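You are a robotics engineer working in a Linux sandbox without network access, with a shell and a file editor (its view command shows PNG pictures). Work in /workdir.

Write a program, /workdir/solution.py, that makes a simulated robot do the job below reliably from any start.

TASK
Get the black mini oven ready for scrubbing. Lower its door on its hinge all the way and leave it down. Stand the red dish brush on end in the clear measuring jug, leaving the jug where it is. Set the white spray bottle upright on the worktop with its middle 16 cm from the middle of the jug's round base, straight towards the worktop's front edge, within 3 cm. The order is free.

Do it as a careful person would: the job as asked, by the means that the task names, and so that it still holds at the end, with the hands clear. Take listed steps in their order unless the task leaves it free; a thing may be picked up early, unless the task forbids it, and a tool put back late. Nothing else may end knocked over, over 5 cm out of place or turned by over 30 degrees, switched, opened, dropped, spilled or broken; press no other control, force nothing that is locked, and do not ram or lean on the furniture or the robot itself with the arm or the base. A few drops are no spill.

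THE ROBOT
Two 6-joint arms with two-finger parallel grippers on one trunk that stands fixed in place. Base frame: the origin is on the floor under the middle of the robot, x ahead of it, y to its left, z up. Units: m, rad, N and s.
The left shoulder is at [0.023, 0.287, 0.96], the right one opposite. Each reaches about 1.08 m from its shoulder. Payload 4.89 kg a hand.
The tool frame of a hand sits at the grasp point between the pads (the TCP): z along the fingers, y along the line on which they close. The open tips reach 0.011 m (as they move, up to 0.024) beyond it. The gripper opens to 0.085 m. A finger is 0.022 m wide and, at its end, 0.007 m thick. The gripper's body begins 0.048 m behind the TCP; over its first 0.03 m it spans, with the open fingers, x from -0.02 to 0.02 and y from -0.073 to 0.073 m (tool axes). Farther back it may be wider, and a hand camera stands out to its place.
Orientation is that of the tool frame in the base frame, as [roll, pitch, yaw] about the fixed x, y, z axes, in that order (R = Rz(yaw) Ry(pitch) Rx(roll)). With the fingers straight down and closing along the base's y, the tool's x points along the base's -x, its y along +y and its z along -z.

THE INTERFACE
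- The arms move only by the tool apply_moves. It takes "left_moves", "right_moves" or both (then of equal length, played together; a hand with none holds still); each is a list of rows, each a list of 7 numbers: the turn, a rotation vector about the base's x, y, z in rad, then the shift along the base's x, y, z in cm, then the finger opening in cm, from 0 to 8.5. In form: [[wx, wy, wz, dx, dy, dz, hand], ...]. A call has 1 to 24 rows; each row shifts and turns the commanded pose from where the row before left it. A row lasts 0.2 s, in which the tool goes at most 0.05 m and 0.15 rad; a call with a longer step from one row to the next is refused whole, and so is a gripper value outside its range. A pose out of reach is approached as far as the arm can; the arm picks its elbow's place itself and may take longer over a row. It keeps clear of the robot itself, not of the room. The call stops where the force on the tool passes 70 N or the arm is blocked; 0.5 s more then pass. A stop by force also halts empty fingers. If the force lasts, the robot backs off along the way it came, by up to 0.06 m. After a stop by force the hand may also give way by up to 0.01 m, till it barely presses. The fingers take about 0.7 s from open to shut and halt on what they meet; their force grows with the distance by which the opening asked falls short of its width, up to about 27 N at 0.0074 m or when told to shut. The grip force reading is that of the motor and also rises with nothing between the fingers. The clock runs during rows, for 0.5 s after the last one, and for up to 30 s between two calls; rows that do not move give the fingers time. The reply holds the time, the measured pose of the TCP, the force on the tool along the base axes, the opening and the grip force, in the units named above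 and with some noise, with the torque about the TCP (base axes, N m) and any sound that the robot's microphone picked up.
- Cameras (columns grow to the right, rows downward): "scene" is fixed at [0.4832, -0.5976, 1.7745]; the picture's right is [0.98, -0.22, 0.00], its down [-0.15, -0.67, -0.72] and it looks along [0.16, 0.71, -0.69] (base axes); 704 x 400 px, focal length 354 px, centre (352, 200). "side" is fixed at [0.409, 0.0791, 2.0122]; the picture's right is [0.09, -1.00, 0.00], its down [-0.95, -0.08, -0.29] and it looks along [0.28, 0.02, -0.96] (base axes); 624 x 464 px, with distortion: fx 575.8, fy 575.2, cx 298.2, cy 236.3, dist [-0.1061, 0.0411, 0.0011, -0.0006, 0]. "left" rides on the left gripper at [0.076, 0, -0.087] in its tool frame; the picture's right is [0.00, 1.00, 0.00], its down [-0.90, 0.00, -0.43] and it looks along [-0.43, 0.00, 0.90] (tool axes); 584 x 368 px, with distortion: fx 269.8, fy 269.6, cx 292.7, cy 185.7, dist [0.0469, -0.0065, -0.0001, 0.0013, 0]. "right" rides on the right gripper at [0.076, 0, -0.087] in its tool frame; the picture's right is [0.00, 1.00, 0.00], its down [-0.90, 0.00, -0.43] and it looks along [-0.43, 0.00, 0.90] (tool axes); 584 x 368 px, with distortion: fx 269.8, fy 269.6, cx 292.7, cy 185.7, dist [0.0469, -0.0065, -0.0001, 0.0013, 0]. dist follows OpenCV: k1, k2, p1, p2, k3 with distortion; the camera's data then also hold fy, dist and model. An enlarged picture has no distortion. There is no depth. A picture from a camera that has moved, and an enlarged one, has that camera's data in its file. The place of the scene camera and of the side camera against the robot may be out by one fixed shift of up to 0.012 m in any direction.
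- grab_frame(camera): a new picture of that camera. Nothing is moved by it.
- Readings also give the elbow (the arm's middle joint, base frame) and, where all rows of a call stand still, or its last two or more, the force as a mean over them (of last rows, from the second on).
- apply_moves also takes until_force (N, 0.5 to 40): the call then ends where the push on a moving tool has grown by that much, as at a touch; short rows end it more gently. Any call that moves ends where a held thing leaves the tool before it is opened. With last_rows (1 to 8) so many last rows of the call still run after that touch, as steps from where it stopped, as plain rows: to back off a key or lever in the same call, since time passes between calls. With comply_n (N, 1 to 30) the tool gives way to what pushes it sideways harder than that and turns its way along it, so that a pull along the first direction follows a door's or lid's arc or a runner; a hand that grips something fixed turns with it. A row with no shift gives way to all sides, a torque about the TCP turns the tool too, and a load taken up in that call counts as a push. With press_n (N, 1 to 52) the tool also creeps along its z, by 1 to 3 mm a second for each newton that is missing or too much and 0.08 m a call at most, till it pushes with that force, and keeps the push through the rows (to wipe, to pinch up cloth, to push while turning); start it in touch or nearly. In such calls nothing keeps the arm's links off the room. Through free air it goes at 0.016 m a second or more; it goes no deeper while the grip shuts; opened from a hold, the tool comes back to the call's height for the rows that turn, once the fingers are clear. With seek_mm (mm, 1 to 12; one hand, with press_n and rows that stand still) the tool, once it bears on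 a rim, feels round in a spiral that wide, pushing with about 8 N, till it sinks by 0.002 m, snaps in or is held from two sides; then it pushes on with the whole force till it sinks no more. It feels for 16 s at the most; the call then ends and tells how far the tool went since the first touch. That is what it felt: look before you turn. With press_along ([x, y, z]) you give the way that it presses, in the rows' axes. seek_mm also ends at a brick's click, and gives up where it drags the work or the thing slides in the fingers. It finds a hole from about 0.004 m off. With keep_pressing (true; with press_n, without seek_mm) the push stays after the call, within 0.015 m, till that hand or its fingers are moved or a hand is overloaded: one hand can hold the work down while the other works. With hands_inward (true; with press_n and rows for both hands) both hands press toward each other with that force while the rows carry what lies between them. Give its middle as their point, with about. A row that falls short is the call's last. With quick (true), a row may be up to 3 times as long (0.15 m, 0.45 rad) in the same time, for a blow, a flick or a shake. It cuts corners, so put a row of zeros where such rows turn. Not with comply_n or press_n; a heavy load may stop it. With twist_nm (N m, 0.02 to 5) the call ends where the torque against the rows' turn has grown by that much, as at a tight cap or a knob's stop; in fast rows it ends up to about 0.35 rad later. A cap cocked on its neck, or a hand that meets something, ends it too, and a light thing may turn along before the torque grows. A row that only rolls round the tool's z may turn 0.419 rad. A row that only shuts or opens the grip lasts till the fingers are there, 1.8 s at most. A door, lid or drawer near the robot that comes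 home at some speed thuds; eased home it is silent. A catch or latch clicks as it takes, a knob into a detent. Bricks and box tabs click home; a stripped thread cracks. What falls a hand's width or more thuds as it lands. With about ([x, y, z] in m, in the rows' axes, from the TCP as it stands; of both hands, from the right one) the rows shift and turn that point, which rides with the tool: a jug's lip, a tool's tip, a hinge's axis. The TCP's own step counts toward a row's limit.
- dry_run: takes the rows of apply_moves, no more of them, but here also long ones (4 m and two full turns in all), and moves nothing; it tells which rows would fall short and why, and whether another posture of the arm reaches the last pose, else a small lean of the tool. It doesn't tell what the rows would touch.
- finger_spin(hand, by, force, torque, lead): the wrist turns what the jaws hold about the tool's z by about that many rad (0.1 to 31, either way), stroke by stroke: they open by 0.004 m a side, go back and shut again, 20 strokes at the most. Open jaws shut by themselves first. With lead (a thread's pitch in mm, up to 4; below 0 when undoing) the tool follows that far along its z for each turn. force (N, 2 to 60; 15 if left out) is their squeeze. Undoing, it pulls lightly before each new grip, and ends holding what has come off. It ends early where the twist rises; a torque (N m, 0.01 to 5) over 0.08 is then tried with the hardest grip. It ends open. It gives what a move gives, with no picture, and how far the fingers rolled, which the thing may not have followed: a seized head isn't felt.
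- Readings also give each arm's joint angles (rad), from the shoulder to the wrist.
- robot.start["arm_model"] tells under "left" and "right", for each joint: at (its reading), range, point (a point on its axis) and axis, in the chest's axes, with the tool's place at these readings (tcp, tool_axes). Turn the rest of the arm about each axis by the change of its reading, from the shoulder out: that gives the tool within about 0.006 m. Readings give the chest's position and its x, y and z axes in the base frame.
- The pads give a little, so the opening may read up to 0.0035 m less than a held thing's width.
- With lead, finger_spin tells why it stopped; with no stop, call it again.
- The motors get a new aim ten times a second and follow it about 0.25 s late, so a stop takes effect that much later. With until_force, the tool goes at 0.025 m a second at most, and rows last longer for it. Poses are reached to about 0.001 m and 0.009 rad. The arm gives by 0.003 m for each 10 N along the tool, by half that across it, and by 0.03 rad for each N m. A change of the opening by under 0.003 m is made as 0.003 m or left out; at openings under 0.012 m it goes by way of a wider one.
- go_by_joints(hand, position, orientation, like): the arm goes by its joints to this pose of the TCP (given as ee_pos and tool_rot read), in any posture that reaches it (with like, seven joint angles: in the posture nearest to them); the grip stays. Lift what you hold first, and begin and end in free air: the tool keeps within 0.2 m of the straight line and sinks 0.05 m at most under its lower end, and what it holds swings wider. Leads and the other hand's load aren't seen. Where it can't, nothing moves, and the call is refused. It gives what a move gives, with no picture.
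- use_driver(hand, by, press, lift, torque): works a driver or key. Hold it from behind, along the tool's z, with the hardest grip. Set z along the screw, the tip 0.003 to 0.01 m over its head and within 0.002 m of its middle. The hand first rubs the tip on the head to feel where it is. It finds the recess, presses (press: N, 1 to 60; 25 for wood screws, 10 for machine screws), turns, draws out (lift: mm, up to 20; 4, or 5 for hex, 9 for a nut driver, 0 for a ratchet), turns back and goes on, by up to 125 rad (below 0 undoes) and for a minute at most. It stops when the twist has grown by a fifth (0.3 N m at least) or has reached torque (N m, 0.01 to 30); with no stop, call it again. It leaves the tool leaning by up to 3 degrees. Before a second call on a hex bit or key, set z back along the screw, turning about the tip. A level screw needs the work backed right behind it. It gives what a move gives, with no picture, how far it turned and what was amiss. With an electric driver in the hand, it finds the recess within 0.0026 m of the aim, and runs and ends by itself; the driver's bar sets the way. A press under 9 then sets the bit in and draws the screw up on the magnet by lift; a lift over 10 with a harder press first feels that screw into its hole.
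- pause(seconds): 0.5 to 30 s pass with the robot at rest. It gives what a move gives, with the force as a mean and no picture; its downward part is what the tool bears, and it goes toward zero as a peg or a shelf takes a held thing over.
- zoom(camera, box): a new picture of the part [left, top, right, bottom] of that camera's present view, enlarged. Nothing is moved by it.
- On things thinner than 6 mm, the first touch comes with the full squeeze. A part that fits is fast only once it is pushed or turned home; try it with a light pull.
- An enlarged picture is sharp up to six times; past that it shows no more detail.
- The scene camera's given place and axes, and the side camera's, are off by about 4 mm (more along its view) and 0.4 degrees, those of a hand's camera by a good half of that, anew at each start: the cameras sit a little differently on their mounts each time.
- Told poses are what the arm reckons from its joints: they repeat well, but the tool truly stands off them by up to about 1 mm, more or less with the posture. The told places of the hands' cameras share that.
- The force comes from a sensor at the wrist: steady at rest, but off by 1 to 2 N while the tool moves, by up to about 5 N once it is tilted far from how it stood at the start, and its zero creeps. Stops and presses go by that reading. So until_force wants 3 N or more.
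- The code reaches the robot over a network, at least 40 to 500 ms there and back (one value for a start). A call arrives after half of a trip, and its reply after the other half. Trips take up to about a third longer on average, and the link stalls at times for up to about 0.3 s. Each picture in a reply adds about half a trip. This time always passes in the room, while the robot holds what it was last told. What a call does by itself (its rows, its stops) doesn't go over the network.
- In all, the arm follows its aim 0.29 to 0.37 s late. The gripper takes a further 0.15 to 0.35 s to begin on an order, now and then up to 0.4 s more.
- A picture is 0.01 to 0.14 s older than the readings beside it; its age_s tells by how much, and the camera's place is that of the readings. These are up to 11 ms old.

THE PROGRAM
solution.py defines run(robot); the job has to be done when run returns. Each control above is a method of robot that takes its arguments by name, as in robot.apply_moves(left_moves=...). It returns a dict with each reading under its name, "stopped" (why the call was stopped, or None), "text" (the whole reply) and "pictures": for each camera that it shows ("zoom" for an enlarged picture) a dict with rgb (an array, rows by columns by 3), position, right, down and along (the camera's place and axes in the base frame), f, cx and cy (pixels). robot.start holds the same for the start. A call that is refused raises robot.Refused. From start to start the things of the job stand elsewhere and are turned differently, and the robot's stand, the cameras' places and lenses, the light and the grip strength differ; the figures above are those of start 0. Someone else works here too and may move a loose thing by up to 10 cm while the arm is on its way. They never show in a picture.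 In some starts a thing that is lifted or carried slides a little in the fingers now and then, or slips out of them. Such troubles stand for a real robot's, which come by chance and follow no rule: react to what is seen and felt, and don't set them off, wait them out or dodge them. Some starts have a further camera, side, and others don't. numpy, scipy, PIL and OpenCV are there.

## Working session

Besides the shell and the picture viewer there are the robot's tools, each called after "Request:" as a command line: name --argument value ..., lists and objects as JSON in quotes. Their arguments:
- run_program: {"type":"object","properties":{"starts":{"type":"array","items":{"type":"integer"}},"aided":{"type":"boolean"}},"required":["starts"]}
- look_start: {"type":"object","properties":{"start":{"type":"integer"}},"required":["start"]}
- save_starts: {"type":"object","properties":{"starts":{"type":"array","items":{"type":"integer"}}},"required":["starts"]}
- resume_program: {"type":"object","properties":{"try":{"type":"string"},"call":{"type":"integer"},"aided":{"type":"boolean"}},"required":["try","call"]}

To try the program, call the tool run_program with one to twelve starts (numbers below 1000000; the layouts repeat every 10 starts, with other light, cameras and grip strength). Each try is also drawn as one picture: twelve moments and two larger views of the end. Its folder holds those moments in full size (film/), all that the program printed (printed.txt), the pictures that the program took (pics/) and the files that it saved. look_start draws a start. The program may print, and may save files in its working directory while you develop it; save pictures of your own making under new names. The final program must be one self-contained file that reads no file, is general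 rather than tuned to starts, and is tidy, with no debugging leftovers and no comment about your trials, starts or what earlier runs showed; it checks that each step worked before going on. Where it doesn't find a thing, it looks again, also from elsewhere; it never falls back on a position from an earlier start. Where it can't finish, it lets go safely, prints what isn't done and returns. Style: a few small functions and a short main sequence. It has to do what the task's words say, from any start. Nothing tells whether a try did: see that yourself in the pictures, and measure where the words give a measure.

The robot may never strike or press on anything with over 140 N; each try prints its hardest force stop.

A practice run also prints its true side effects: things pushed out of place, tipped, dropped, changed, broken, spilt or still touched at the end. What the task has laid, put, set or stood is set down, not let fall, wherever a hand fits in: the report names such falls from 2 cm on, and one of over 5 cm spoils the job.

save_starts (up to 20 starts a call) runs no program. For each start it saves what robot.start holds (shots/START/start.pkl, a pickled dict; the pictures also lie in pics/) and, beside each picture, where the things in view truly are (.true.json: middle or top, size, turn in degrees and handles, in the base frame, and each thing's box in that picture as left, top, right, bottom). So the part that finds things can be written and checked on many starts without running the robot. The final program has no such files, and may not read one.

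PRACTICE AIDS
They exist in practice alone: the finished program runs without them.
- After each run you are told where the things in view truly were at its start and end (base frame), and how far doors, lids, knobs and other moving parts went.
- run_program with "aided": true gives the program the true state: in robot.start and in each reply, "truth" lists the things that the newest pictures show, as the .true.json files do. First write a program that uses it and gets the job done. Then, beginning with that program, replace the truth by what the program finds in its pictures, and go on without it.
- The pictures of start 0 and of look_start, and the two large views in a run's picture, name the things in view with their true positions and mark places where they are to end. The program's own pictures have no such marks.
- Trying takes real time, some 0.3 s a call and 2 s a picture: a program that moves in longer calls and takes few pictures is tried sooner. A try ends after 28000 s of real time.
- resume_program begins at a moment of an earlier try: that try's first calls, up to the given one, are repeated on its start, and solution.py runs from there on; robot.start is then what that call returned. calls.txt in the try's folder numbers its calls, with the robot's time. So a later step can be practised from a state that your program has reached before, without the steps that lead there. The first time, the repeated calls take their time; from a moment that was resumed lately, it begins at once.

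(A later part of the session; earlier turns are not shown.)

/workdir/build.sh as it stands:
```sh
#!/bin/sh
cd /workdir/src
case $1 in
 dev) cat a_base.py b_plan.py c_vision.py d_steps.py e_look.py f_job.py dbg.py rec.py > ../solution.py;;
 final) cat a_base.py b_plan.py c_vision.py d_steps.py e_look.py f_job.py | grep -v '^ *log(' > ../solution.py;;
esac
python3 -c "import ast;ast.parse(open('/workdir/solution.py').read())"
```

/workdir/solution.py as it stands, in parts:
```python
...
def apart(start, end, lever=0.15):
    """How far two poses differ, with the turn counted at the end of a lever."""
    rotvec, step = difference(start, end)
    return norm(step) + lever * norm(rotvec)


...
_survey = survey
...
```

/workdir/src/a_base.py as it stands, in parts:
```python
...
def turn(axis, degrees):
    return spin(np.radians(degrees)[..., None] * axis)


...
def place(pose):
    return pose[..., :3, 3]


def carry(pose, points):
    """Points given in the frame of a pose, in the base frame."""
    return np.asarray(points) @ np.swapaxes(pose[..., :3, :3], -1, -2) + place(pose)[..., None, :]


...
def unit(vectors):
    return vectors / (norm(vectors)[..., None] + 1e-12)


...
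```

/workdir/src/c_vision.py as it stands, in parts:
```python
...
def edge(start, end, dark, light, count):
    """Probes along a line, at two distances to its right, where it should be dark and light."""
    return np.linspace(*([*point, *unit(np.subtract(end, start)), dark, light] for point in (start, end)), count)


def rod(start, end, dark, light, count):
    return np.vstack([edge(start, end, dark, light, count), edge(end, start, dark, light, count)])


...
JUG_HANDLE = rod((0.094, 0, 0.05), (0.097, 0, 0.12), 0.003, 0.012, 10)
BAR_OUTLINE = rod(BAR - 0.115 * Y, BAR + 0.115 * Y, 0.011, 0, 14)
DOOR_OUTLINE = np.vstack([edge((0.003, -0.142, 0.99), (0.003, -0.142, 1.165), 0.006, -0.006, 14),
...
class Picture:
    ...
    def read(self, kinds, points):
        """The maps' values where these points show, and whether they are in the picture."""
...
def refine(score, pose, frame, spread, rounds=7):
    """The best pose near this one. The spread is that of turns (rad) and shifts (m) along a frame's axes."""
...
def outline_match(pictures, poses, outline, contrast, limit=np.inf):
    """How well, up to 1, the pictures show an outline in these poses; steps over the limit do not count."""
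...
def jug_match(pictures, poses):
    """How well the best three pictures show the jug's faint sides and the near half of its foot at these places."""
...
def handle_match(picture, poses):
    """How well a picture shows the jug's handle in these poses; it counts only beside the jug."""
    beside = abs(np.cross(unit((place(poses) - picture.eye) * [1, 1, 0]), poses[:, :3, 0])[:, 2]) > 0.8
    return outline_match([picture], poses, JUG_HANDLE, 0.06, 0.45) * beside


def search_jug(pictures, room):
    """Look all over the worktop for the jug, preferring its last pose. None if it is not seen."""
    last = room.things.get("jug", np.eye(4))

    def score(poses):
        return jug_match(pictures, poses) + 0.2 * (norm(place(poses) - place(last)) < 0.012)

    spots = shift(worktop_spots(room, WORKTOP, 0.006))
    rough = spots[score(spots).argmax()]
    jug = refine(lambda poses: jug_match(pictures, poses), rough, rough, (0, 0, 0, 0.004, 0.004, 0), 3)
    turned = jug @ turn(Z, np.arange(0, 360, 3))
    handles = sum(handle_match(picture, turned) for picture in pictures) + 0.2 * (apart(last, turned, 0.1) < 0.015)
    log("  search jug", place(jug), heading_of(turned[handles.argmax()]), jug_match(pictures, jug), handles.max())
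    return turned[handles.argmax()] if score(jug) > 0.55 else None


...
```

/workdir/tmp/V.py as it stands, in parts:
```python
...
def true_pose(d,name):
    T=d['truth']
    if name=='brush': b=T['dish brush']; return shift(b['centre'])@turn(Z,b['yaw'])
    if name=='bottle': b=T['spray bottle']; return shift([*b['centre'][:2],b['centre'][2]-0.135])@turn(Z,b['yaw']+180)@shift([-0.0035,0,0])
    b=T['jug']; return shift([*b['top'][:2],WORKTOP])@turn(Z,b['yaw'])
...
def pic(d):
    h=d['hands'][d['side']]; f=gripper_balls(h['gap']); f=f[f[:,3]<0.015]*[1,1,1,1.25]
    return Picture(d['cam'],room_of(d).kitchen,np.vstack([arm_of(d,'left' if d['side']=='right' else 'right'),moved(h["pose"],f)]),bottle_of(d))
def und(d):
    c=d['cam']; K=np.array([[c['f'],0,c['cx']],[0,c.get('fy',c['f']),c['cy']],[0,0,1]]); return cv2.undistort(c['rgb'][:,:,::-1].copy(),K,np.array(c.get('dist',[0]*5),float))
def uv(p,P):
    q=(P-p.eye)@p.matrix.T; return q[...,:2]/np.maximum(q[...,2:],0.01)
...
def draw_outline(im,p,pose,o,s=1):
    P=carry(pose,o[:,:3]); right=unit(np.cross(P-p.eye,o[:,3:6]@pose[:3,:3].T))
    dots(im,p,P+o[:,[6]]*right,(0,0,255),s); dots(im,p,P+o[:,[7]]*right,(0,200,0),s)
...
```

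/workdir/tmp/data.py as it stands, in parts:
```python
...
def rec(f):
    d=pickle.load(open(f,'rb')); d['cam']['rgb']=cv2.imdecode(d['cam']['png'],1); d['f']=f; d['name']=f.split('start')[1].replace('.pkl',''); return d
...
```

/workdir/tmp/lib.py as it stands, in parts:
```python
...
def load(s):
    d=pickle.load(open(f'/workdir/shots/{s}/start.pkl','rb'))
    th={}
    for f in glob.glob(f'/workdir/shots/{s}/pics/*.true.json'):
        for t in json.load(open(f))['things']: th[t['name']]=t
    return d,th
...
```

Request:
run_program --starts '[82,89]' --aided true

```text
start 82: the program ran to its end; ended at 279 s after 194 calls; force stops 0; side effects: none; picture: runs/029_start82/film.png
truly, at the start (base frame, m): mini oven door middle [0.777, 0.309, 1.053], turned to -0.0 degrees (shut 0.0, open 88.0); dish brush middle [0.63, -0.013, 0.93], turned 36.0 degrees; jug top [0.884, -0.217, 0.914], turned -90.0 degrees; spray bottle middle [0.945, -0.037, 1.045], turned -90.0 degrees
truly, at the end (base frame, m): mini oven door middle [0.657, 0.309, 0.948], turned to 82.7 degrees (shut 0.0, open 88.0); dish brush middle [0.877, -0.25, 1.024], turned 56.0 degrees; jug top [0.884, -0.217, 0.914], turned -90.0 degrees; spray bottle middle [0.72, -0.215, 1.045], turned -94.0 degrees; right red kitchen unit worktop top [0.858, 0.272, 0.91], turned -90.0 degrees; spray bottle trigger middle [0.723, -0.179, 1.135], turned to -0.0 degrees (shut 0.0, open 20.0); mini oven temperature dial middle [0.763, 0.088, 1.102], turned to 0.0 degrees (shut 0.0, open 270.0); mini oven timer dial middle [0.763, 0.088, 1.004], turned to 0.0 degrees (shut 0.0, open 270.0)
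truly, parts that move: mini oven door turns from 0 (shut) to 88 (open) degrees: -0 at the start, -0 to 82.7 on the way, 82.7 at the end; mini oven temperature dial turns from 0 (shut) to 270 (open) degrees: 0 at the start, 0 to 0 on the way, 0 at the end; mini oven timer dial turns from 0 (shut) to 270 (open) degrees: 0 at the start, 0 to 0 on the way, 0 at the end; spray bottle trigger turns from 0 (shut) to 20 (open) degrees: -0 at the start, -0 to -0 on the way, -0 at the end; top right red kitchen unit drawer slides from 0 (shut) to 475 (open) mm: 0 at the start, 0 to 0 on the way, 0 at the end; right red kitchen unit cupboard door turns from 0 (shut) to 94 (open) degrees: 0 at the start, 0 to 0 on the way, 0 at the end
stand_brush: something came between on the way to the brush
stand_brush: something came between on the way to the brush
place_bottle: something came between on the way to the bottle

start 89: the program ran to its end; ended at 318 s after 184 calls; force stops 0; side effects: none; picture: runs/029_start89/film.png
truly, at the start (base frame, m): mini oven door middle [0.827, 0.259, 1.053], turned to -0.0 degrees (shut 0.0, open 88.0); dish brush middle [0.729, -0.039, 0.93], turned 65.0 degrees; jug top [0.968, -0.313, 0.914], turned -90.0 degrees; spray bottle middle [1.027, -0.123, 1.045], turned -90.0 degrees
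truly, at the end (base frame, m): mini oven door middle [0.707, 0.259, 0.948], turned to 82.7 degrees (shut 0.0, open 88.0); dish brush middle [0.976, -0.35, 1.027], turned 89.0 degrees; jug top [0.968, -0.313, 0.914], turned -90.0 degrees; spray bottle middle [0.804, -0.312, 1.045], turned -95.0 degrees; right red kitchen unit worktop top [0.908, 0.222, 0.91], turned -90.0 degrees; spray bottle trigger middle [0.807, -0.276, 1.135], turned to -0.0 degrees (shut 0.0, open 20.0); mini oven temperature dial middle [0.813, 0.038, 1.102], turned to 0.0 degrees (shut 0.0, open 270.0); mini oven timer dial middle [0.813, 0.038, 1.004], turned to 0.0 degrees (shut 0.0, open 270.0)
truly, parts that move: mini oven door turns from 0 (shut) to 88 (open) degrees: -0 at the start, -0 to 82.7 on the way, 82.7 at the end; mini oven temperature dial turns from 0 (shut) to 270 (open) degrees: 0 at the start, 0 to 0 on the way, 0 at the end; mini oven timer dial turns from 0 (shut) to 270 (open) degrees: 0 at the start, 0 to 0 on the way, 0 at the end; spray bottle trigger turns from 0 (shut) to 20 (open) degrees: -0 at the start, -0 to -0 on the way, -0 at the end; top right red kitchen unit drawer slides from 0 (shut) to 475 (open) mm: 0 at the start, 0 to 0 on the way, 0 at the end
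stand_brush: something came between on the way to the brush
place_bottle: something came between on the way to the bottle
```

```bash
cd /workdir && for s in 82 89; do grep  "LIE\|TROUBLE\|DUE\|jug still\|search jug\|DEAD\|still .* -\?0\.[01]\|floor" runs/029_start$s/log.txt | cut -c1-130; echo; done
```

```text
  search jug [ 0.882 -0.215  0.91 ] -90.0 0.8726 0.9374
LIE ('brush', (0.02, -0.07, 0))
DUE ['stand_brush', 'place_bottle', 'lower_door']
  still brush -0.9467 0.0188
  still bottle 0.723 0.0202
TROUBLE something came between on the way to the brush
  search jug [ 0.882 -0.215  0.91 ] -90.0 0.8831 1.097
LIE ('jug', (0.03, -0.06, 0))
DUE ['stand_brush', 'place_bottle', 'lower_door']
  still brush 0.8487 0.0188
  still bottle 0.7668 0.0196
  still brush 0.8702 0.0156
  still bottle 0.8251 0.0218
  still brush 0.7811 0.0181
  still bottle 0.6447 0.0186
  still brush 0.8203 0.0219
  still bottle 0.6464 0.0084
  still brush 0.8183 0.0251
  still bottle 0.6535 0.0083
  jug still [0.778] [0.103]
  jug still [0.778 1.   ] [0.103 0.28 ]
  search jug [ 0.883 -0.213  0.91 ] 15.0 0.8596 0.0837
TROUBLE something came between on the way to the brush
  search jug [ 0.883 -0.215  0.91 ] -93.0 0.8692 0.8406
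DUE ['stand_brush', 'place_bottle', 'lower_door']
  still brush 0.8476 0.0189
  still bottle 0.7501 0.0195
  still brush 0.8641 0.0163
  still bottle 0.8198 0.0217
  still brush 0.7947 0.018
  still bottle 0.6485 0.0192
  still brush 0.8144 0.0219
  still bottle 0.6451 0.0082
  still brush 0.8232 0.025
  still bottle 0.6246 0.0082
  jug still [0.778] [0.931]
  still bottle 0.6204 0.0083
  jug still [0.889] [0.825]
  still bottle 0.6255 0.0082
  still bottle 0.6295 0.0083
  still bottle 0.6407 0.0082
  still bottle 0.7458 0.0118
  still bottle 0.7579 0.0143
  still bottle 0.7552 0.014
  still bottle 0.6298 0.0083
  jug still [1.] [0.885]
floor [-0.     0.    -0.005]
  search jug [ 0.883 -0.215  0.91 ] -93.0 0.8679 1.0444
LIE ('bottle', (-0.07, 0.0, 0))
DUE ['place_bottle', 'lower_door']
  still bottle -0.476 0.0246
TROUBLE something came between on the way to the bottle
  search jug [ 0.883 -0.215  0.91 ] -90.0 0.8686 1.1274
DUE ['place_bottle', 'lower_door']
  still bottle 0.6783 0.0182
  still bottle 0.8367 0.0244
  still bottle 0.8308 0.0259
  still bottle 0.8145 0.0274
  still bottle 0.765 0.0275
  still bottle 0.6958 0.0256
  jug still [1.] [0.862]
  jug still [1.] [0.865]
  jug still [1.] [0.895]
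floor [ 0. -0. -0.]
  search jug [ 0.884 -0.215  0.91 ] -90.0 0.6871 0.9265
DUE ['lower_door']
  search jug [ 0.883 -0.214  0.91 ] -84.0 0.7378 0.9072
DUE []

  search jug [ 0.966 -0.314  0.91 ] 81.0 0.7908 0.6923
LIE ('brush', (0.02, -0.07, 0))
DUE ['stand_brush', 'place_bottle', 'lower_door']
  still brush -0.9436 0.0177
  still bottle 0.5153 0.0141
TROUBLE something came between on the way to the brush
  search jug [ 0.967 -0.314  0.91 ] 81.0 0.8154 0.8944
LIE ('jug', (0.03, -0.06, 0))
DUE ['stand_brush', 'place_bottle', 'lower_door']
  still brush 0.8785 0.0181
  still bottle 0.5004 0.0118
  still brush 0.8936 0.0207
  still bottle 0.7189 0.0261
  still brush 0.8869 0.0191
  still bottle 0.751 0.0262
  still brush 0.9017 0.0215
  still bottle 0.6252 0.0112
  still brush 0.9355 0.0251
  still bottle 0.6183 0.01
  jug still [0.444] []
  still bottle 0.6575 0.0099
  jug still [0.333] []
  still bottle 0.6467 0.0098
  still bottle 0.6125 0.0282
  still bottle 0.7593 0.0354
  still bottle 0.7466 0.0196
  still bottle 0.6746 0.0154
  still bottle 0.648 0.0102
  still bottle 0.6409 0.01
  jug still [1.] [0.206]
  jug still [1. 1.] [0.206 0.281]
  search jug [ 0.97  -0.317  0.91 ] -165.0 0.8999 0.1604
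  still bottle 0.5801 0.0107
  still bottle 0.5361 0.0124
  still bottle 0.5637 0.0133
  jug still [1.] [0.855]
floor [ 0.     0.    -0.001]
  search jug [ 0.967 -0.313  0.91 ] 84.0 0.7955 0.5967
DUE ['place_bottle', 'lower_door']
  still bottle 0.7367 0.0216
  still bottle 0.6069 0.0204
  still bottle 0.8023 0.0243
  still bottle 0.7746 0.0264
  still bottle 0.7354 0.0271
  still bottle 0.6872 0.0274
  jug still [1.] [0.805]
  jug still [1.] [0.815]
  jug still [1.] [0.85]
floor [ 0.  0. -0.]
  search jug [ 0.969 -0.314  0.91 ] -90.0 0.5879 0.6658
LIE ('bottle', (-0.07, 0.0, 0))
DUE ['place_bottle', 'lower_door']
  still bottle -0.8049 0.0266
TROUBLE something came between on the way to the bottle
  search jug [ 0.966 -0.313  0.91 ] -96.0 0.589 0.6911
DUE ['lower_door']
  search jug [ 0.967 -0.313  0.91 ] -93.0 0.5557 0.765
DUE []
```

```bash
cd /workdir && cat tmp/data.py | head -30; cat > tmp/m1.py <<'E'
from V import *
run=sys.argv[1]; ks=[int(a) for a in sys.argv[2:]]
ims=[]
for k in ks:
    d=rec(glob.glob(f'/workdir/runs/{run}/d{k:03d}*.pkl')[0]); p=pic(d); jug=true_pose(d,'jug')
    c=uv(p,carry(jug,[(0,0,0.07)]))[0]; im=cv2.resize(und(d),None,fx=4,fy=4,interpolation=cv2.INTER_CUBIC)
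    raw=im.copy()
    draw_outline(im,p,jug,JUG_HANDLE,4); draw_outline(im,p,jug@turn(Z,171),JUG_HANDLE,4)
    x,y=(c*4).astype(int); f=lambda im:cv2.copyMakeBorder(im,400,400,400,400,0)[y+400-200:y+400+200,x+400-215:x+400+215][::-1,::-1]
    ims.append(np.vstack([f(raw),f(im)]))
    T=jug@turn(Z,np.arange(0,360,3)); h=handle_match(p,T); print(k,h[[-2,-1,0,1,2]].round(2),h.argmax()*3,h.max().round(2))
cv2.imwrite('/workdir/tmp/m1.png',np.hstack(ims))
E
cd tmp && python3 m1.py 029_start89 4 5 6
```

```text
import sys,pickle,cv2,glob,numpy as np,re
sys.path.insert(0,'/workdir/tmp')
from sheet import sheet
def rec(f):
    d=pickle.load(open(f,'rb')); d['cam']['rgb']=cv2.imdecode(d['cam']['png'],1); d['f']=f; d['name']=f.split('start')[1].replace('.pkl',''); return d
def files(pat,runs='008'): return sorted(glob.glob(f'/workdir/runs/{runs}_start*/d*{pat}.pkl'))
def surveys(runs='008'):
    for f0 in files('survey0',runs):
        dr=f0.rsplit('/',1)[0]; n=int(f0.split('/d')[-1][:3])
        g=[glob.glob(f'{dr}/d{k:03d}*.pkl') for k in range(n,n+4)]
        yield [rec(x[0]) for x in g if x and re.search('survey|watch',x[0])][:3]
def pairs(pat,runs='008'):
    for f in files('left_'+pat,runs):
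        dr=f.rsplit('/',1)[0]; n=int(f.split('/d')[-1][:3]); g=glob.glob(f'{dr}/d{n+1:03d}_right*.pkl')
        if g: yield rec(f),rec(g[0])
4 [0. 0. 0. 0. 0.] 141 0.11
5 [-0. -0.  0.  0.  0.] 105 0.17
6 [0.63 0.61 0.59 0.52 0.49] 354 0.63
```

View /workdir/tmp/m1.png

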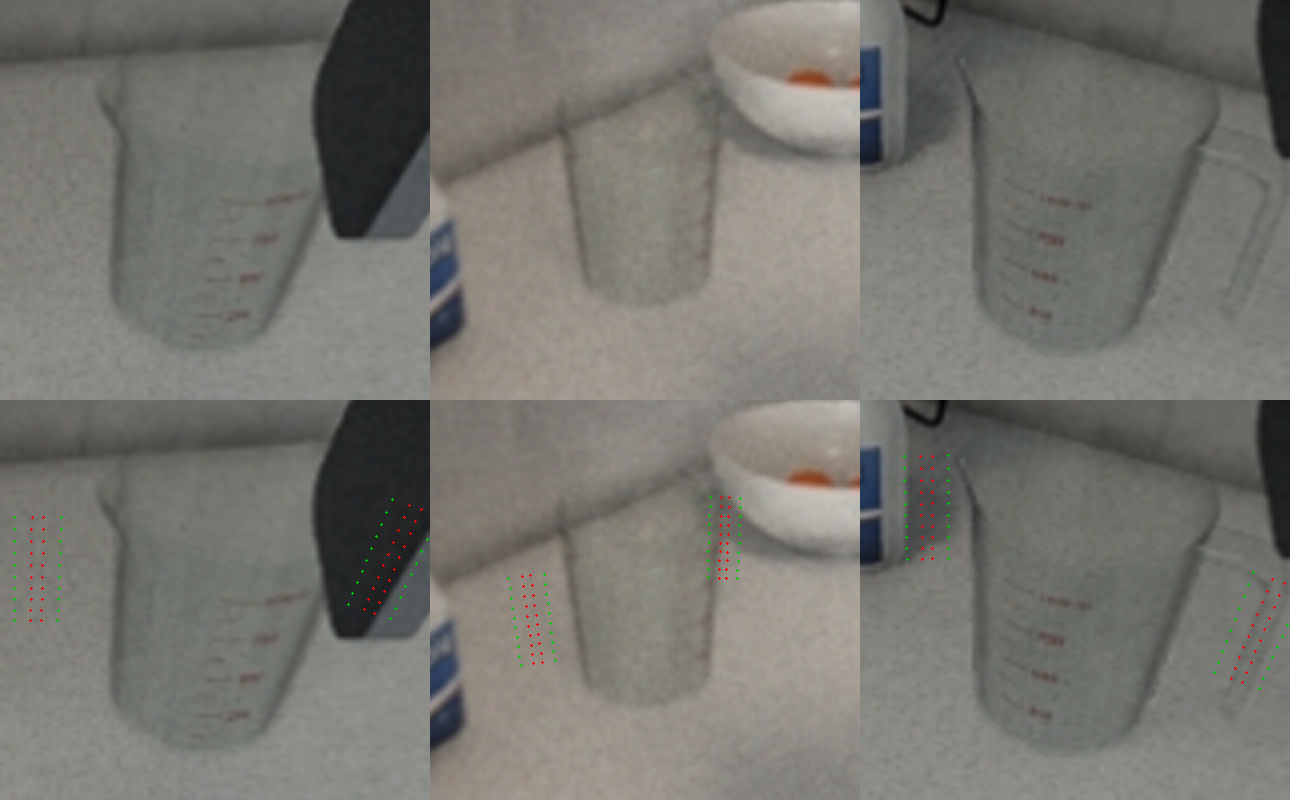

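```bash
cd /workdir/tmp && cat > m2.py <<'E'
from V import *
sets=[]
for dr in sorted(glob.glob('/workdir/runs/0[12]*_start*')):
    fs=sorted(glob.glob(dr+'/d*_survey.pkl'))
    if len(fs)<3: continue
    groups=[]; 
    for f in fs:
        n=int(f.split('/d')[-1][:3])
        if groups and n==groups[-1][-1][0]+1: groups[-1].append((n,f))
        else: groups.append([(n,f)])
    for g in groups[:2]:
        ds=[rec(f) for _,f in g[:3]]
        if len(ds)<3 or 'jug' not in ds[-1]['truth'] or 'mini oven door' not in ds[0]['truth']: continue
        try: ps=[pic(d) for d in ds]
        except Exception as e: continue
        j=true_pose(ds[-1],'jug'); j=refine(lambda P: jug_match(ps,P),j,j,(0,0,0,0.004,0.004,0),3)
        for p in ps: p.maps=p.maps.astype(np.float16)
        sets.append((dr.split('/')[-1]+f':{g[0][0]}',ps,j))
print(len(sets))
T=turn(Z,np.arange(0,360,3))
SPOUT=edge((-0.058,0,0.125),(-0.069,0,0.142),-0.002,0.005,6)
def hm(p,poses,outline,limit,contrast=0.06):
    beside = abs(np.cross(unit((place(poses) - p.eye) * [1, 1, 0]), poses[:, :3, 0])[:, 2]) > 0.8
    return outline_match([p], poses, outline, contrast, limit) * beside
V={'now':lambda p,P:hm(p,P,JUG_HANDLE,0.45),
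 'lim.2':lambda p,P:hm(p,P,JUG_HANDLE,0.2),
 'lim.14':lambda p,P:hm(p,P,JUG_HANDLE,0.14,0.04),
 'narrow':lambda p,P:hm(p,P,rod((0.094, 0, 0.05), (0.097, 0, 0.12), 0.003, 0.009, 10),0.2,0.04),
 'long':lambda p,P:hm(p,P,rod((0.092, 0, 0.035), (0.097, 0, 0.12), 0.003, 0.010, 14),0.2,0.04),
 'spout':lambda p,P:hm(p,P,JUG_HANDLE,0.2)+0.5*hm(p,P,rod((-0.058,0,0.125),(-0.068,0,0.141),0.0,0.006,6),0.6),
 'spoutonly':lambda p,P:hm(p,P,rod((-0.058,0,0.125),(-0.068,0,0.141),0.0,0.006,6),0.6)}
for name,f in V.items():
    bad=[]; marg=[]
    for tag,ps,j in sets:
        h=sum(f(p,j@T).astype(float) for p in ps); e=(h.argmax()*3+180)%360-180; ang=abs((np.arange(0,360,3)+180)%360-180)
        marg.append(h[ang<=15].max()-h[ang>25].max())
        if abs(e)>20: bad.append(f'{tag}={e}')
    print(name,len(bad),np.percentile(marg,[0,3,10,50]).round(2),bad[:8])
E
python3 m2.py 2>&1 | cut -c1-260
```

```text
97
now 4 [-0.16 -0.03  0.13  0.51] ['014_start39:4=174', '014_start39:39=177', '017_start59:4=174', '019_start59:39=171']
lim.2 0 [0.03 0.11 0.29 0.58] []
lim.14 0 [0.01 0.27 0.39 0.65] []
narrow 0 [0.08 0.16 0.26 0.5 ] []
long 0 [0.26 0.32 0.38 0.68] []
spout 0 [0.56 0.59 0.74 1.  ] []
spoutonly 3 [-0.43  0.03  0.27  0.73] ['013_start31:35=-123', '015_start40:35=-177', '016_start40:35=-177']
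```

```bash
cd /workdir && python3 - <<'E'
def sub(f,a,b,n=1):
    s=open(f).read()
    assert s.count(a)==n,(f,a,s.count(a))
    open(f,'w').write(s.replace(a,b))
c='src/c_vision.py'
sub(c,'''BAR_OUTLINE = rod''','''JUG_SPOUT = rod((-0.058, 0, 0.125), (-0.068, 0, 0.141), 0, 0.006, 6)
BAR_OUTLINE = rod''')
sub(c,'''    """How well a picture shows the jug's handle in these poses; it counts only beside the jug."""
''','''    """How well a picture shows the jug's handle and spout in these poses; they count only beside the jug."""
''')
sub(c,'''    return outline_match([picture], poses, JUG_HANDLE, 0.06, 0.45) * beside
''','''    handle = outline_match([picture], poses, JUG_HANDLE, 0.06, 0.2)
    return (handle + 0.5 * outline_match([picture], poses, JUG_SPOUT, 0.06, 0.6)) * beside
''')
sub(c,'''    last = room.things.get("jug", np.eye(4))
''','''    last = room.things.get("jug", np.zeros((4, 4)))
''')
sub(c,'''+ 0.2 * (apart(last, turned, 0.1) < 0.015)
''','''+ 0.35 * (turned[:, :3, 0] @ last[:3, 0] > 0.99)
''')
E
./build.sh final && awk 'length>120 {print FNR": "length}' solution.py; wc -l solution.py
```

```text
701: 121
1324 solution.py
```

Request:
run_program --starts '[90,91,92,93,94]'

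```text
start 90: the program ran to its end; ended at 231 s after 152 calls; force stops 0; side effects: none; picture: runs/030_start90/film.png
truly, at the start (base frame, m): mini oven door middle [0.727, 0.309, 1.053], turned to -0.0 degrees (shut 0.0, open 88.0); dish brush middle [0.591, -0.17, 0.93], turned 103.0 degrees; jug top [0.757, -0.135, 0.914], turned -90.0 degrees; spray bottle middle [0.859, -0.048, 1.045], turned -90.0 degrees; mini oven temperature dial middle [0.713, 0.088, 1.102], turned to 0.0 degrees (shut 0.0, open 270.0)
truly, at the end (base frame, m): mini oven door middle [0.607, 0.309, 0.948], turned to 82.7 degrees (shut 0.0, open 88.0); dish brush middle [0.735, -0.165, 1.025], turned 35.0 degrees; jug top [0.757, -0.135, 0.914], turned -90.0 degrees; spray bottle middle [0.599, -0.132, 1.045], turned -100.0 degrees; right red kitchen unit worktop top [0.808, 0.272, 0.91], turned -90.0 degrees; spray bottle trigger middle [0.605, -0.096, 1.135], turned to -0.0 degrees (shut 0.0, open 20.0); mini oven temperature dial middle [0.713, 0.088, 1.102], turned to 0.0 degrees (shut 0.0, open 270.0); mini oven timer dial middle [0.713, 0.088, 1.004], turned to 0.0 degrees (shut 0.0, open 270.0); measuring jug middle [0.757, -0.15, 0.982], turned -90.0 degrees
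truly, parts that move: mini oven door turns from 0 (shut) to 88 (open) degrees: -0 at the start, -0 to 82.7 on the way, 82.7 at the end; mini oven temperature dial turns from 0 (shut) to 270 (open) degrees: 0 at the start, 0 to 0 on the way, 0 at the end; spray bottle trigger turns from 0 (shut) to 20 (open) degrees: -0 at the start, -0 to -0 on the way, -0 at the end; mini oven timer dial turns from 0 (shut) to 270 (open) degrees: 0 at the start, 0 to 0 on the way, 0 at the end; top right red kitchen unit drawer slides from 0 (shut) to 475 (open) mm: 0 at the start, 0 to 0 on the way, 0 at the end; second right red kitchen unit drawer slides from 0 (shut) to 475 (open) mm: 0 at the start, 0 to 0 on the way, 0 at the end; right red kitchen unit cupboard door turns from 0 (shut) to 94 (open) degrees: 0 at the start, 0 to 0 on the way, 0 at the end

start 91: the program ran to its end; ended at 212 s after 148 calls; force stops 0; side effects: none; picture: runs/030_start91/film.png
truly, at the start (base frame, m): mini oven door middle [0.777, 0.309, 1.053], turned to -0.0 degrees (shut 0.0, open 88.0); dish brush middle [0.613, -0.163, 0.93], turned 121.0 degrees; jug top [0.8, -0.198, 0.914], turned -90.0 degrees; spray bottle middle [0.886, -0.047, 1.045], turned -90.0 degrees
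truly, at the end (base frame, m): mini oven door middle [0.657, 0.309, 0.948], turned to 82.7 degrees (shut 0.0, open 88.0); dish brush middle [0.797, -0.236, 1.027], turned 57.0 degrees; jug top [0.8, -0.198, 0.914], turned -90.0 degrees; spray bottle middle [0.637, -0.197, 1.045], turned -95.0 degrees; right red kitchen unit worktop top [0.858, 0.272, 0.91], turned -90.0 degrees; spray bottle trigger middle [0.64, -0.16, 1.135], turned to -0.0 degrees (shut 0.0, open 20.0); mini oven temperature dial middle [0.763, 0.088, 1.102], turned to 0.0 degrees (shut 0.0, open 270.0); measuring jug middle [0.8, -0.213, 0.982], turned -90.0 degrees; mini oven timer dial middle [0.763, 0.088, 1.004], turned to 0.0 degrees (shut 0.0, open 270.0)
truly, parts that move: mini oven door turns from 0 (shut) to 88 (open) degrees: -0 at the start, -0 to 82.7 on the way, 82.7 at the end; mini oven temperature dial turns from 0 (shut) to 270 (open) degrees: 0 at the start, 0 to 0 on the way, 0 at the end; spray bottle trigger turns from 0 (shut) to 20 (open) degrees: -0 at the start, -0 to -0 on the way, -0 at the end; mini oven timer dial turns from 0 (shut) to 270 (open) degrees: 0 at the start, 0 to 0 on the way, 0 at the end; top right red kitchen unit drawer slides from 0 (shut) to 475 (open) mm: 0 at the start, 0 to 0 on the way, 0 at the end; second right red kitchen unit drawer slides from 0 (shut) to 475 (open) mm: 0 at the start, 0 to 0 on the way, 0 at the end; right red kitchen unit cupboard door turns from 0 (shut) to 94 (open) degrees: 0 at the start, 0 to 0 on the way, 0 at the end

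start 92: the program ran to its end; ended at 261 s after 162 calls; force stops 0; side effects: none; picture: runs/030_start92/film.png
truly, at the start (base frame, m): mini oven door middle [0.777, 0.309, 1.053], turned to -0.0 degrees (shut 0.0, open 88.0); dish brush middle [0.63, -0.013, 0.93], turned 36.0 degrees; jug top [0.884, -0.217, 0.914], turned -90.0 degrees; spray bottle middle [0.945, -0.036, 1.045], turned -90.0 degrees
truly, at the end (base frame, m): mini oven door middle [0.657, 0.309, 0.948], turned to 82.7 degrees (shut 0.0, open 88.0); dish brush middle [0.89, -0.256, 1.026], turned 68.0 degrees; jug top [0.884, -0.217, 0.914], turned -90.0 degrees; spray bottle middle [0.728, -0.218, 1.045], turned -87.0 degrees; right red kitchen unit worktop top [0.858, 0.273, 0.91], turned -90.0 degrees; spray bottle trigger middle [0.727, -0.182, 1.135], turned to -0.0 degrees (shut 0.0, open 20.0); mini oven temperature dial middle [0.763, 0.089, 1.102], turned to 0.0 degrees (shut 0.0, open 270.0); mini oven timer dial middle [0.763, 0.089, 1.004], turned to 0.0 degrees (shut 0.0, open 270.0)
truly, parts that move: mini oven door turns from 0 (shut) to 88 (open) degrees: -0 at the start, -0 to 82.7 on the way, 82.7 at the end; mini oven temperature dial turns from 0 (shut) to 270 (open) degrees: 0 at the start, 0 to 0 on the way, 0 at the end; mini oven timer dial turns from 0 (shut) to 270 (open) degrees: 0 at the start, 0 to 0 on the way, 0 at the end; spray bottle trigger turns from 0 (shut) to 20 (open) degrees: -0 at the start, -0 to -0 on the way, -0 at the end; right red kitchen unit cupboard door turns from 0 (shut) to 94 (open) degrees: 0 at the start, 0 to 0 on the way, 0 at the end; top right red kitchen unit drawer slides from 0 (shut)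 to 475 (open) mm: 0 at the start, 0 to 0 on the way, 0 at the end

start 93: the program ran to its end; ended at 227 s after 145 calls; force stops 0; side effects: none; picture: runs/030_start93/film.png
truly, at the start (base frame, m): mini oven door middle [0.827, 0.309, 1.053], turned to -0.0 degrees (shut 0.0, open 88.0); dish brush middle [0.851, -0.103, 0.93], turned 140.0 degrees; jug top [0.93, -0.328, 0.914], turned -90.0 degrees; spray bottle middle [1.024, -0.141, 1.045], turned -90.0 degrees
truly, at the end (base frame, m): mini oven door middle [0.707, 0.309, 0.948], turned to 82.7 degrees (shut 0.0, open 88.0); dish brush middle [0.924, -0.365, 1.025], turned 53.0 degrees; jug top [0.93, -0.328, 0.914], turned -90.0 degrees; spray bottle middle [0.77, -0.327, 1.045], turned -88.0 degrees; right red kitchen unit worktop top [0.908, 0.272, 0.91], turned -90.0 degrees; spray bottle trigger middle [0.769, -0.29, 1.135], turned to -0.0 degrees (shut 0.0, open 20.0); mini oven temperature dial middle [0.813, 0.088, 1.102], turned to 0.0 degrees (shut 0.0, open 270.0); mini oven timer dial middle [0.813, 0.088, 1.004], turned to 0.0 degrees (shut 0.0, open 270.0)
truly, parts that move: mini oven door turns from 0 (shut) to 88 (open) degrees: -0 at the start, -0 to 82.7 on the way, 82.7 at the end; mini oven temperature dial turns from 0 (shut) to 270 (open) degrees: 0 at the start, 0 to 0 on the way, 0 at the end; mini oven timer dial turns from 0 (shut) to 270 (open) degrees: 0 at the start, 0 to 0 on the way, 0 at the end; spray bottle trigger turns from 0 (shut) to 20 (open) degrees: -0 at the start, -0 to -0 on the way, -0 at the end; top right red kitchen unit drawer slides from 0 (shut) to 475 (open) mm: 0 at the start, 0 to 0 on the way, 0 at the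 end; second right red kitchen unit drawer slides from 0 (shut) to 475 (open) mm: 0 at the start, 0 to 0 on the way, 0 at the end

start 94: the program ran to its end; ended at 325 s after 237 calls; force stops 0; side effects: none; picture: runs/030_start94/film.png
truly, at the start (base frame, m): mini oven door middle [0.727, 0.359, 1.053], turned to -0.0 degrees (shut 0.0, open 88.0); dish brush middle [0.625, 0.151, 0.93], turned 147.0 degrees; jug top [0.889, -0.156, 0.914], turned -90.0 degrees; spray bottle middle [0.919, 0.036, 1.045], turned -90.0 degrees; mini oven temperature dial middle [0.713, 0.139, 1.102], turned to 0.0 degrees (shut 0.0, open 270.0)
truly, at the end (base frame, m): mini oven door middle [0.607, 0.359, 0.948], turned to 82.7 degrees (shut 0.0, open 88.0); dish brush middle [0.882, -0.194, 1.026], turned 51.0 degrees; jug top [0.889, -0.156, 0.914], turned -90.0 degrees; spray bottle middle [0.731, -0.151, 1.045], turned -99.0 degrees; right red kitchen unit worktop top [0.808, 0.323, 0.91], turned -90.0 degrees; spray bottle trigger middle [0.737, -0.115, 1.135], turned to -0.0 degrees (shut 0.0, open 20.0); mini oven temperature dial middle [0.713, 0.139, 1.102], turned to 0.0 degrees (shut 0.0, open 270.0); mini oven timer dial middle [0.713, 0.139, 1.004], turned to 0.0 degrees (shut 0.0, open 270.0)
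truly, parts that move: mini oven door turns from 0 (shut) to 88 (open) degrees: -0 at the start, -0 to 82.7 on the way, 82.7 at the end; mini oven temperature dial turns from 0 (shut) to 270 (open) degrees: 0 at the start, 0 to 0 on the way, 0 at the end; mini oven timer dial turns from 0 (shut) to 270 (open) degrees: 0 at the start, 0 to 0 on the way, 0 at the end; spray bottle trigger turns from 0 (shut) to 20 (open) degrees: -0 at the start, -0 to -0 on the way, -0 at the end; right red kitchen unit cupboard door turns from 0 (shut) to 94 (open) degrees: 0 at the start, 0 to 0 on the way, 0 at the end; top right red kitchen unit drawer slides from 0 (shut) to 475 (open) mm: 0 at the start, 0 to 0 on the way, 0 at the end
place_bottle: the right arm did not get there: stopped in row 3 (right hand): the force on the tool changed by as much as was asked; the commanded pose now lies on the row's line, as far along as the tool got
```

```bash
cd /workdir && cat > tmp/trace.py <<'E'
import sys,json,glob,numpy as np
RUN='/workdir/runs/'+sys.argv[1]
CAMERA=np.array([0.076,0,-0.087])
def tool(d):
    Rc=np.array([d['right'],d['down'],d['along']]).T; Rt=np.array([[0,1,0],[-0.9026,0,-0.4305],[-0.4305,0,0.9026]]).T
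    u,_,v=np.linalg.svd(Rc@Rt.T); R=u@v; return np.array(d['position'])-R@CAMERA,R
files=iter([f for f in sorted(glob.glob(RUN+'/pics/*.json')) if '/000_' not in f]); out=[]
for l in open(RUN+'/calls.txt'):
    n,t=l.split()[:2]
    if 'grab_frame' in l:
        f=next(files)
        if 'right' in f.split('/')[-1]:
            p,R=tool(json.load(open(f))); out.append(f"\n{n} {t}s {f.split('/')[-1][:3]} {p.round(3)} h{np.degrees(np.arctan2(R[1,2],R[0,2])):.0f} d{-np.degrees(np.arcsin(R[2,2])):.0f} ")
        else: out.append('L')
    else: out.append('m')
print(''.join(out))
E
python3 tmp/trace.py 030_start94 | sed -n 22,80p
```

```text
76 90.1s 090 [0.58  0.054 1.024] h91 d80 LL
79 91.0s 093 [0.58  0.054 1.024] h90 d80 mL
82 94.2s 097 [0.582 0.064 0.975] h89 d80 mmmL
87 101.4s 103 [0.582 0.073 0.976] h89 d80 LmL
91 105.4s 107 [0.593 0.069 0.972] h87 d80 mL
94 107.7s 111 [0.635 0.021 1.03 ] h5 d76 mL
97 110.1s 114 [ 0.677 -0.027  1.087] h-5 d61 mL
100 112.4s 117 [ 0.719 -0.076  1.145] h-2 d45 mL
103 114.8s 121 [ 0.761 -0.124  1.201] h5 d30 mL
106 117.2s 124 [ 0.803 -0.172  1.26 ] h15 d17 mL
109 119.7s 127 [ 0.899 -0.177  1.255] h17 d13 Lmmmmmmm
118 142.5s 139 [ 0.524 -0.032  1.303] h-7 d77 Lm
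121 145.1s 142 [ 0.517 -0.276  1.308] h27 d73 mL
124 154.6s 146 [ 0.534 -0.25   1.288] h44 d67 mL
127 156.6s 149 [ 0.61  -0.204  1.253] h64 d60 mL
130 158.7s 152 [ 0.684 -0.158  1.218] h69 d48 mL
133 160.7s 155 [ 0.759 -0.113  1.182] h68 d37 mL
136 162.7s 159 [ 0.835 -0.067  1.147] h61 d27 mL
139 165.0s 162 [ 0.871 -0.042  1.139] h57 d20 LL
142 165.7s 165 [ 0.871 -0.042  1.139] h57 d20 mL
145 168.9s 168 [ 0.896 -0.003  1.121] h56 d20 mmmL
150 175.3s 174 [0.916 0.028 1.126] h55 d20 mLmL
155 181.3s 180 [0.921 0.025 1.141] h56 d20 mL
158 187.9s 183 [ 0.799 -0.031  1.141] h56 d18 mL
161 194.6s 187 [ 0.678 -0.088  1.141] h57 d15 mL
164 199.5s 190 [ 0.72  -0.167  1.138] h55 d15 Lmmmmmmm
173 216.1s 200 [ 0.523 -0.032  1.302] h-7 d77 Lm
176 218.6s 204 [ 0.517 -0.275  1.308] h26 d73 mL
179 226.0s 207 [ 0.565 -0.266  1.25 ] h37 d56 mL
182 228.1s 211 [ 0.617 -0.256  1.194] h43 d38 mL
185 230.2s 214 [ 0.666 -0.246  1.138] h48 d20 LL
188 230.9s 217 [ 0.666 -0.246  1.138] h48 d20 mL
191 234.3s 220 [ 0.692 -0.208  1.12 ] h44 d20 mmmL
196 240.6s 226 [ 0.716 -0.184  1.125] h41 d20 mLmL
201 244.5s 231 [ 0.722 -0.161  1.13 ] h41 d16 Lmmmmmmm
210 260.9s 241 [ 0.525 -0.031  1.303] h-7 d77 Lm
213 263.5s 244 [ 0.516 -0.276  1.307] h27 d74 mLmmmmmmmmmmmmmmLmm
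233 319.4s 267 [ 0.523 -0.032  1.302] h-8 d77 mLm
237 325.3s 271 [ 0.516 -0.276  1.308] h26 d74 
```

View /workdir/runs/030_start94/film.png

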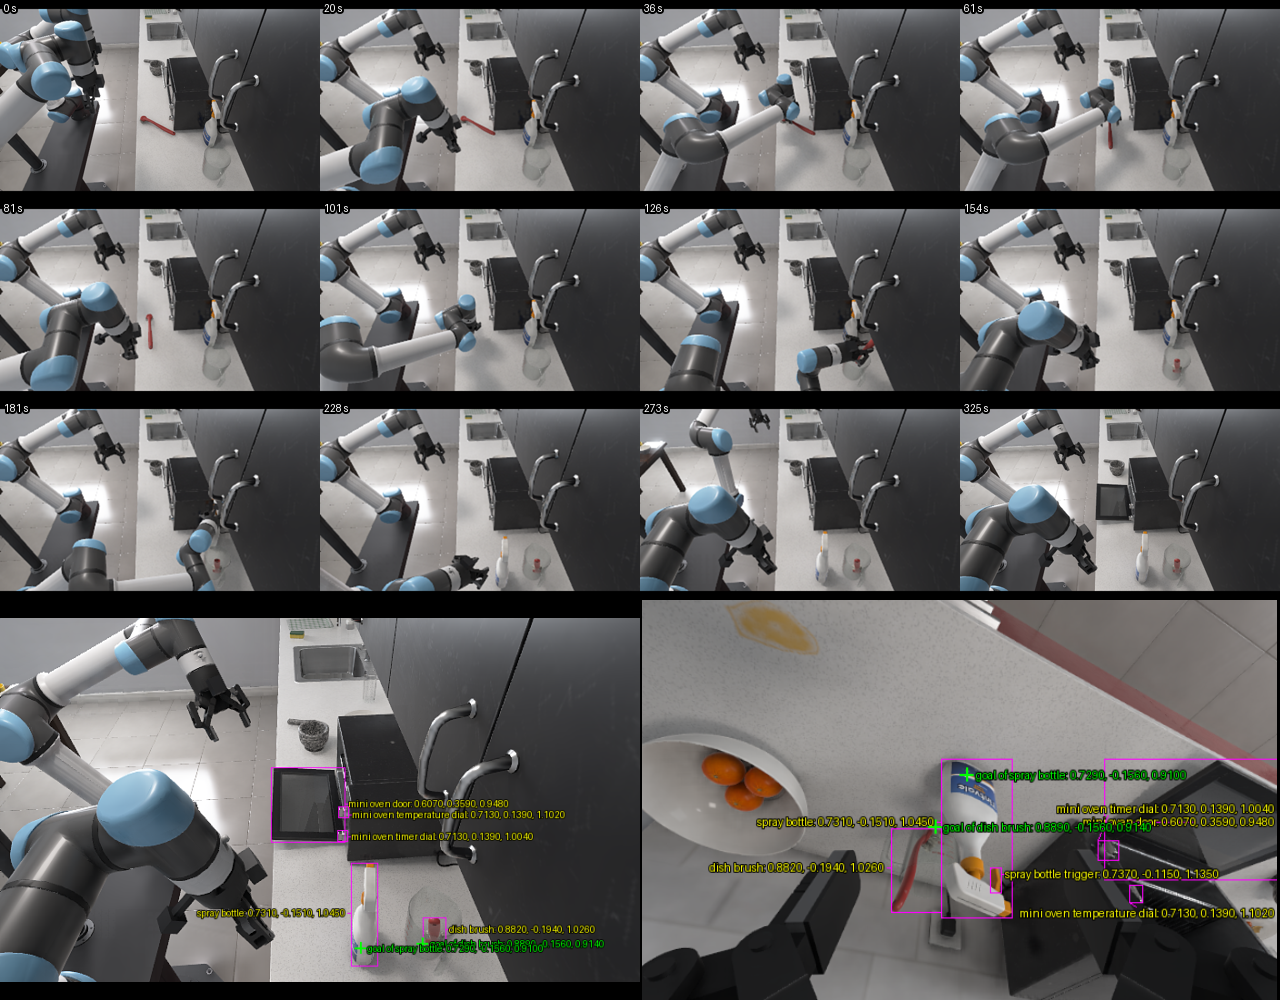

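```bash
cd /workdir && ls runs/030_start94/pics | grep png | sed -n '/^17[0-9]\|^18[0-9]\|^19[0-9]\|^20[0-4]/p' | tr '\n' ' '; python3 - <<'E'
import cv2,numpy as np,glob
R='/workdir/runs/030_start94/pics/'
ims=[]
for n in ('173_left','174_right','189_left','190_right'):
    f=glob.glob(R+n+'.png')
    im=cv2.imread(f[0])[::-1,::-1] if f else np.zeros((368,584,3),np.uint8)
    ims.append(im)
def z(im,box): 
    x,y,w,h=box; return cv2.resize(im[y:y+h,x:x+w],(584,368),interpolation=cv2.INTER_CUBIC)
cv2.imwrite('/workdir/tmp/m1.png',np.vstack([np.hstack([z(ims[0],(140,40,292,184)),ims[1]]),np.hstack([z(ims[2],(200,40,292,184)),ims[3]])]))
E
```

```text
173_left.png 174_right.png 176_left.png 179_left.png 180_right.png 182_left.png 183_right.png 186_left.png 187_right.png 189_left.png 190_right.png 191_left.png 200_right.png 201_left.png 204_right.png 
```

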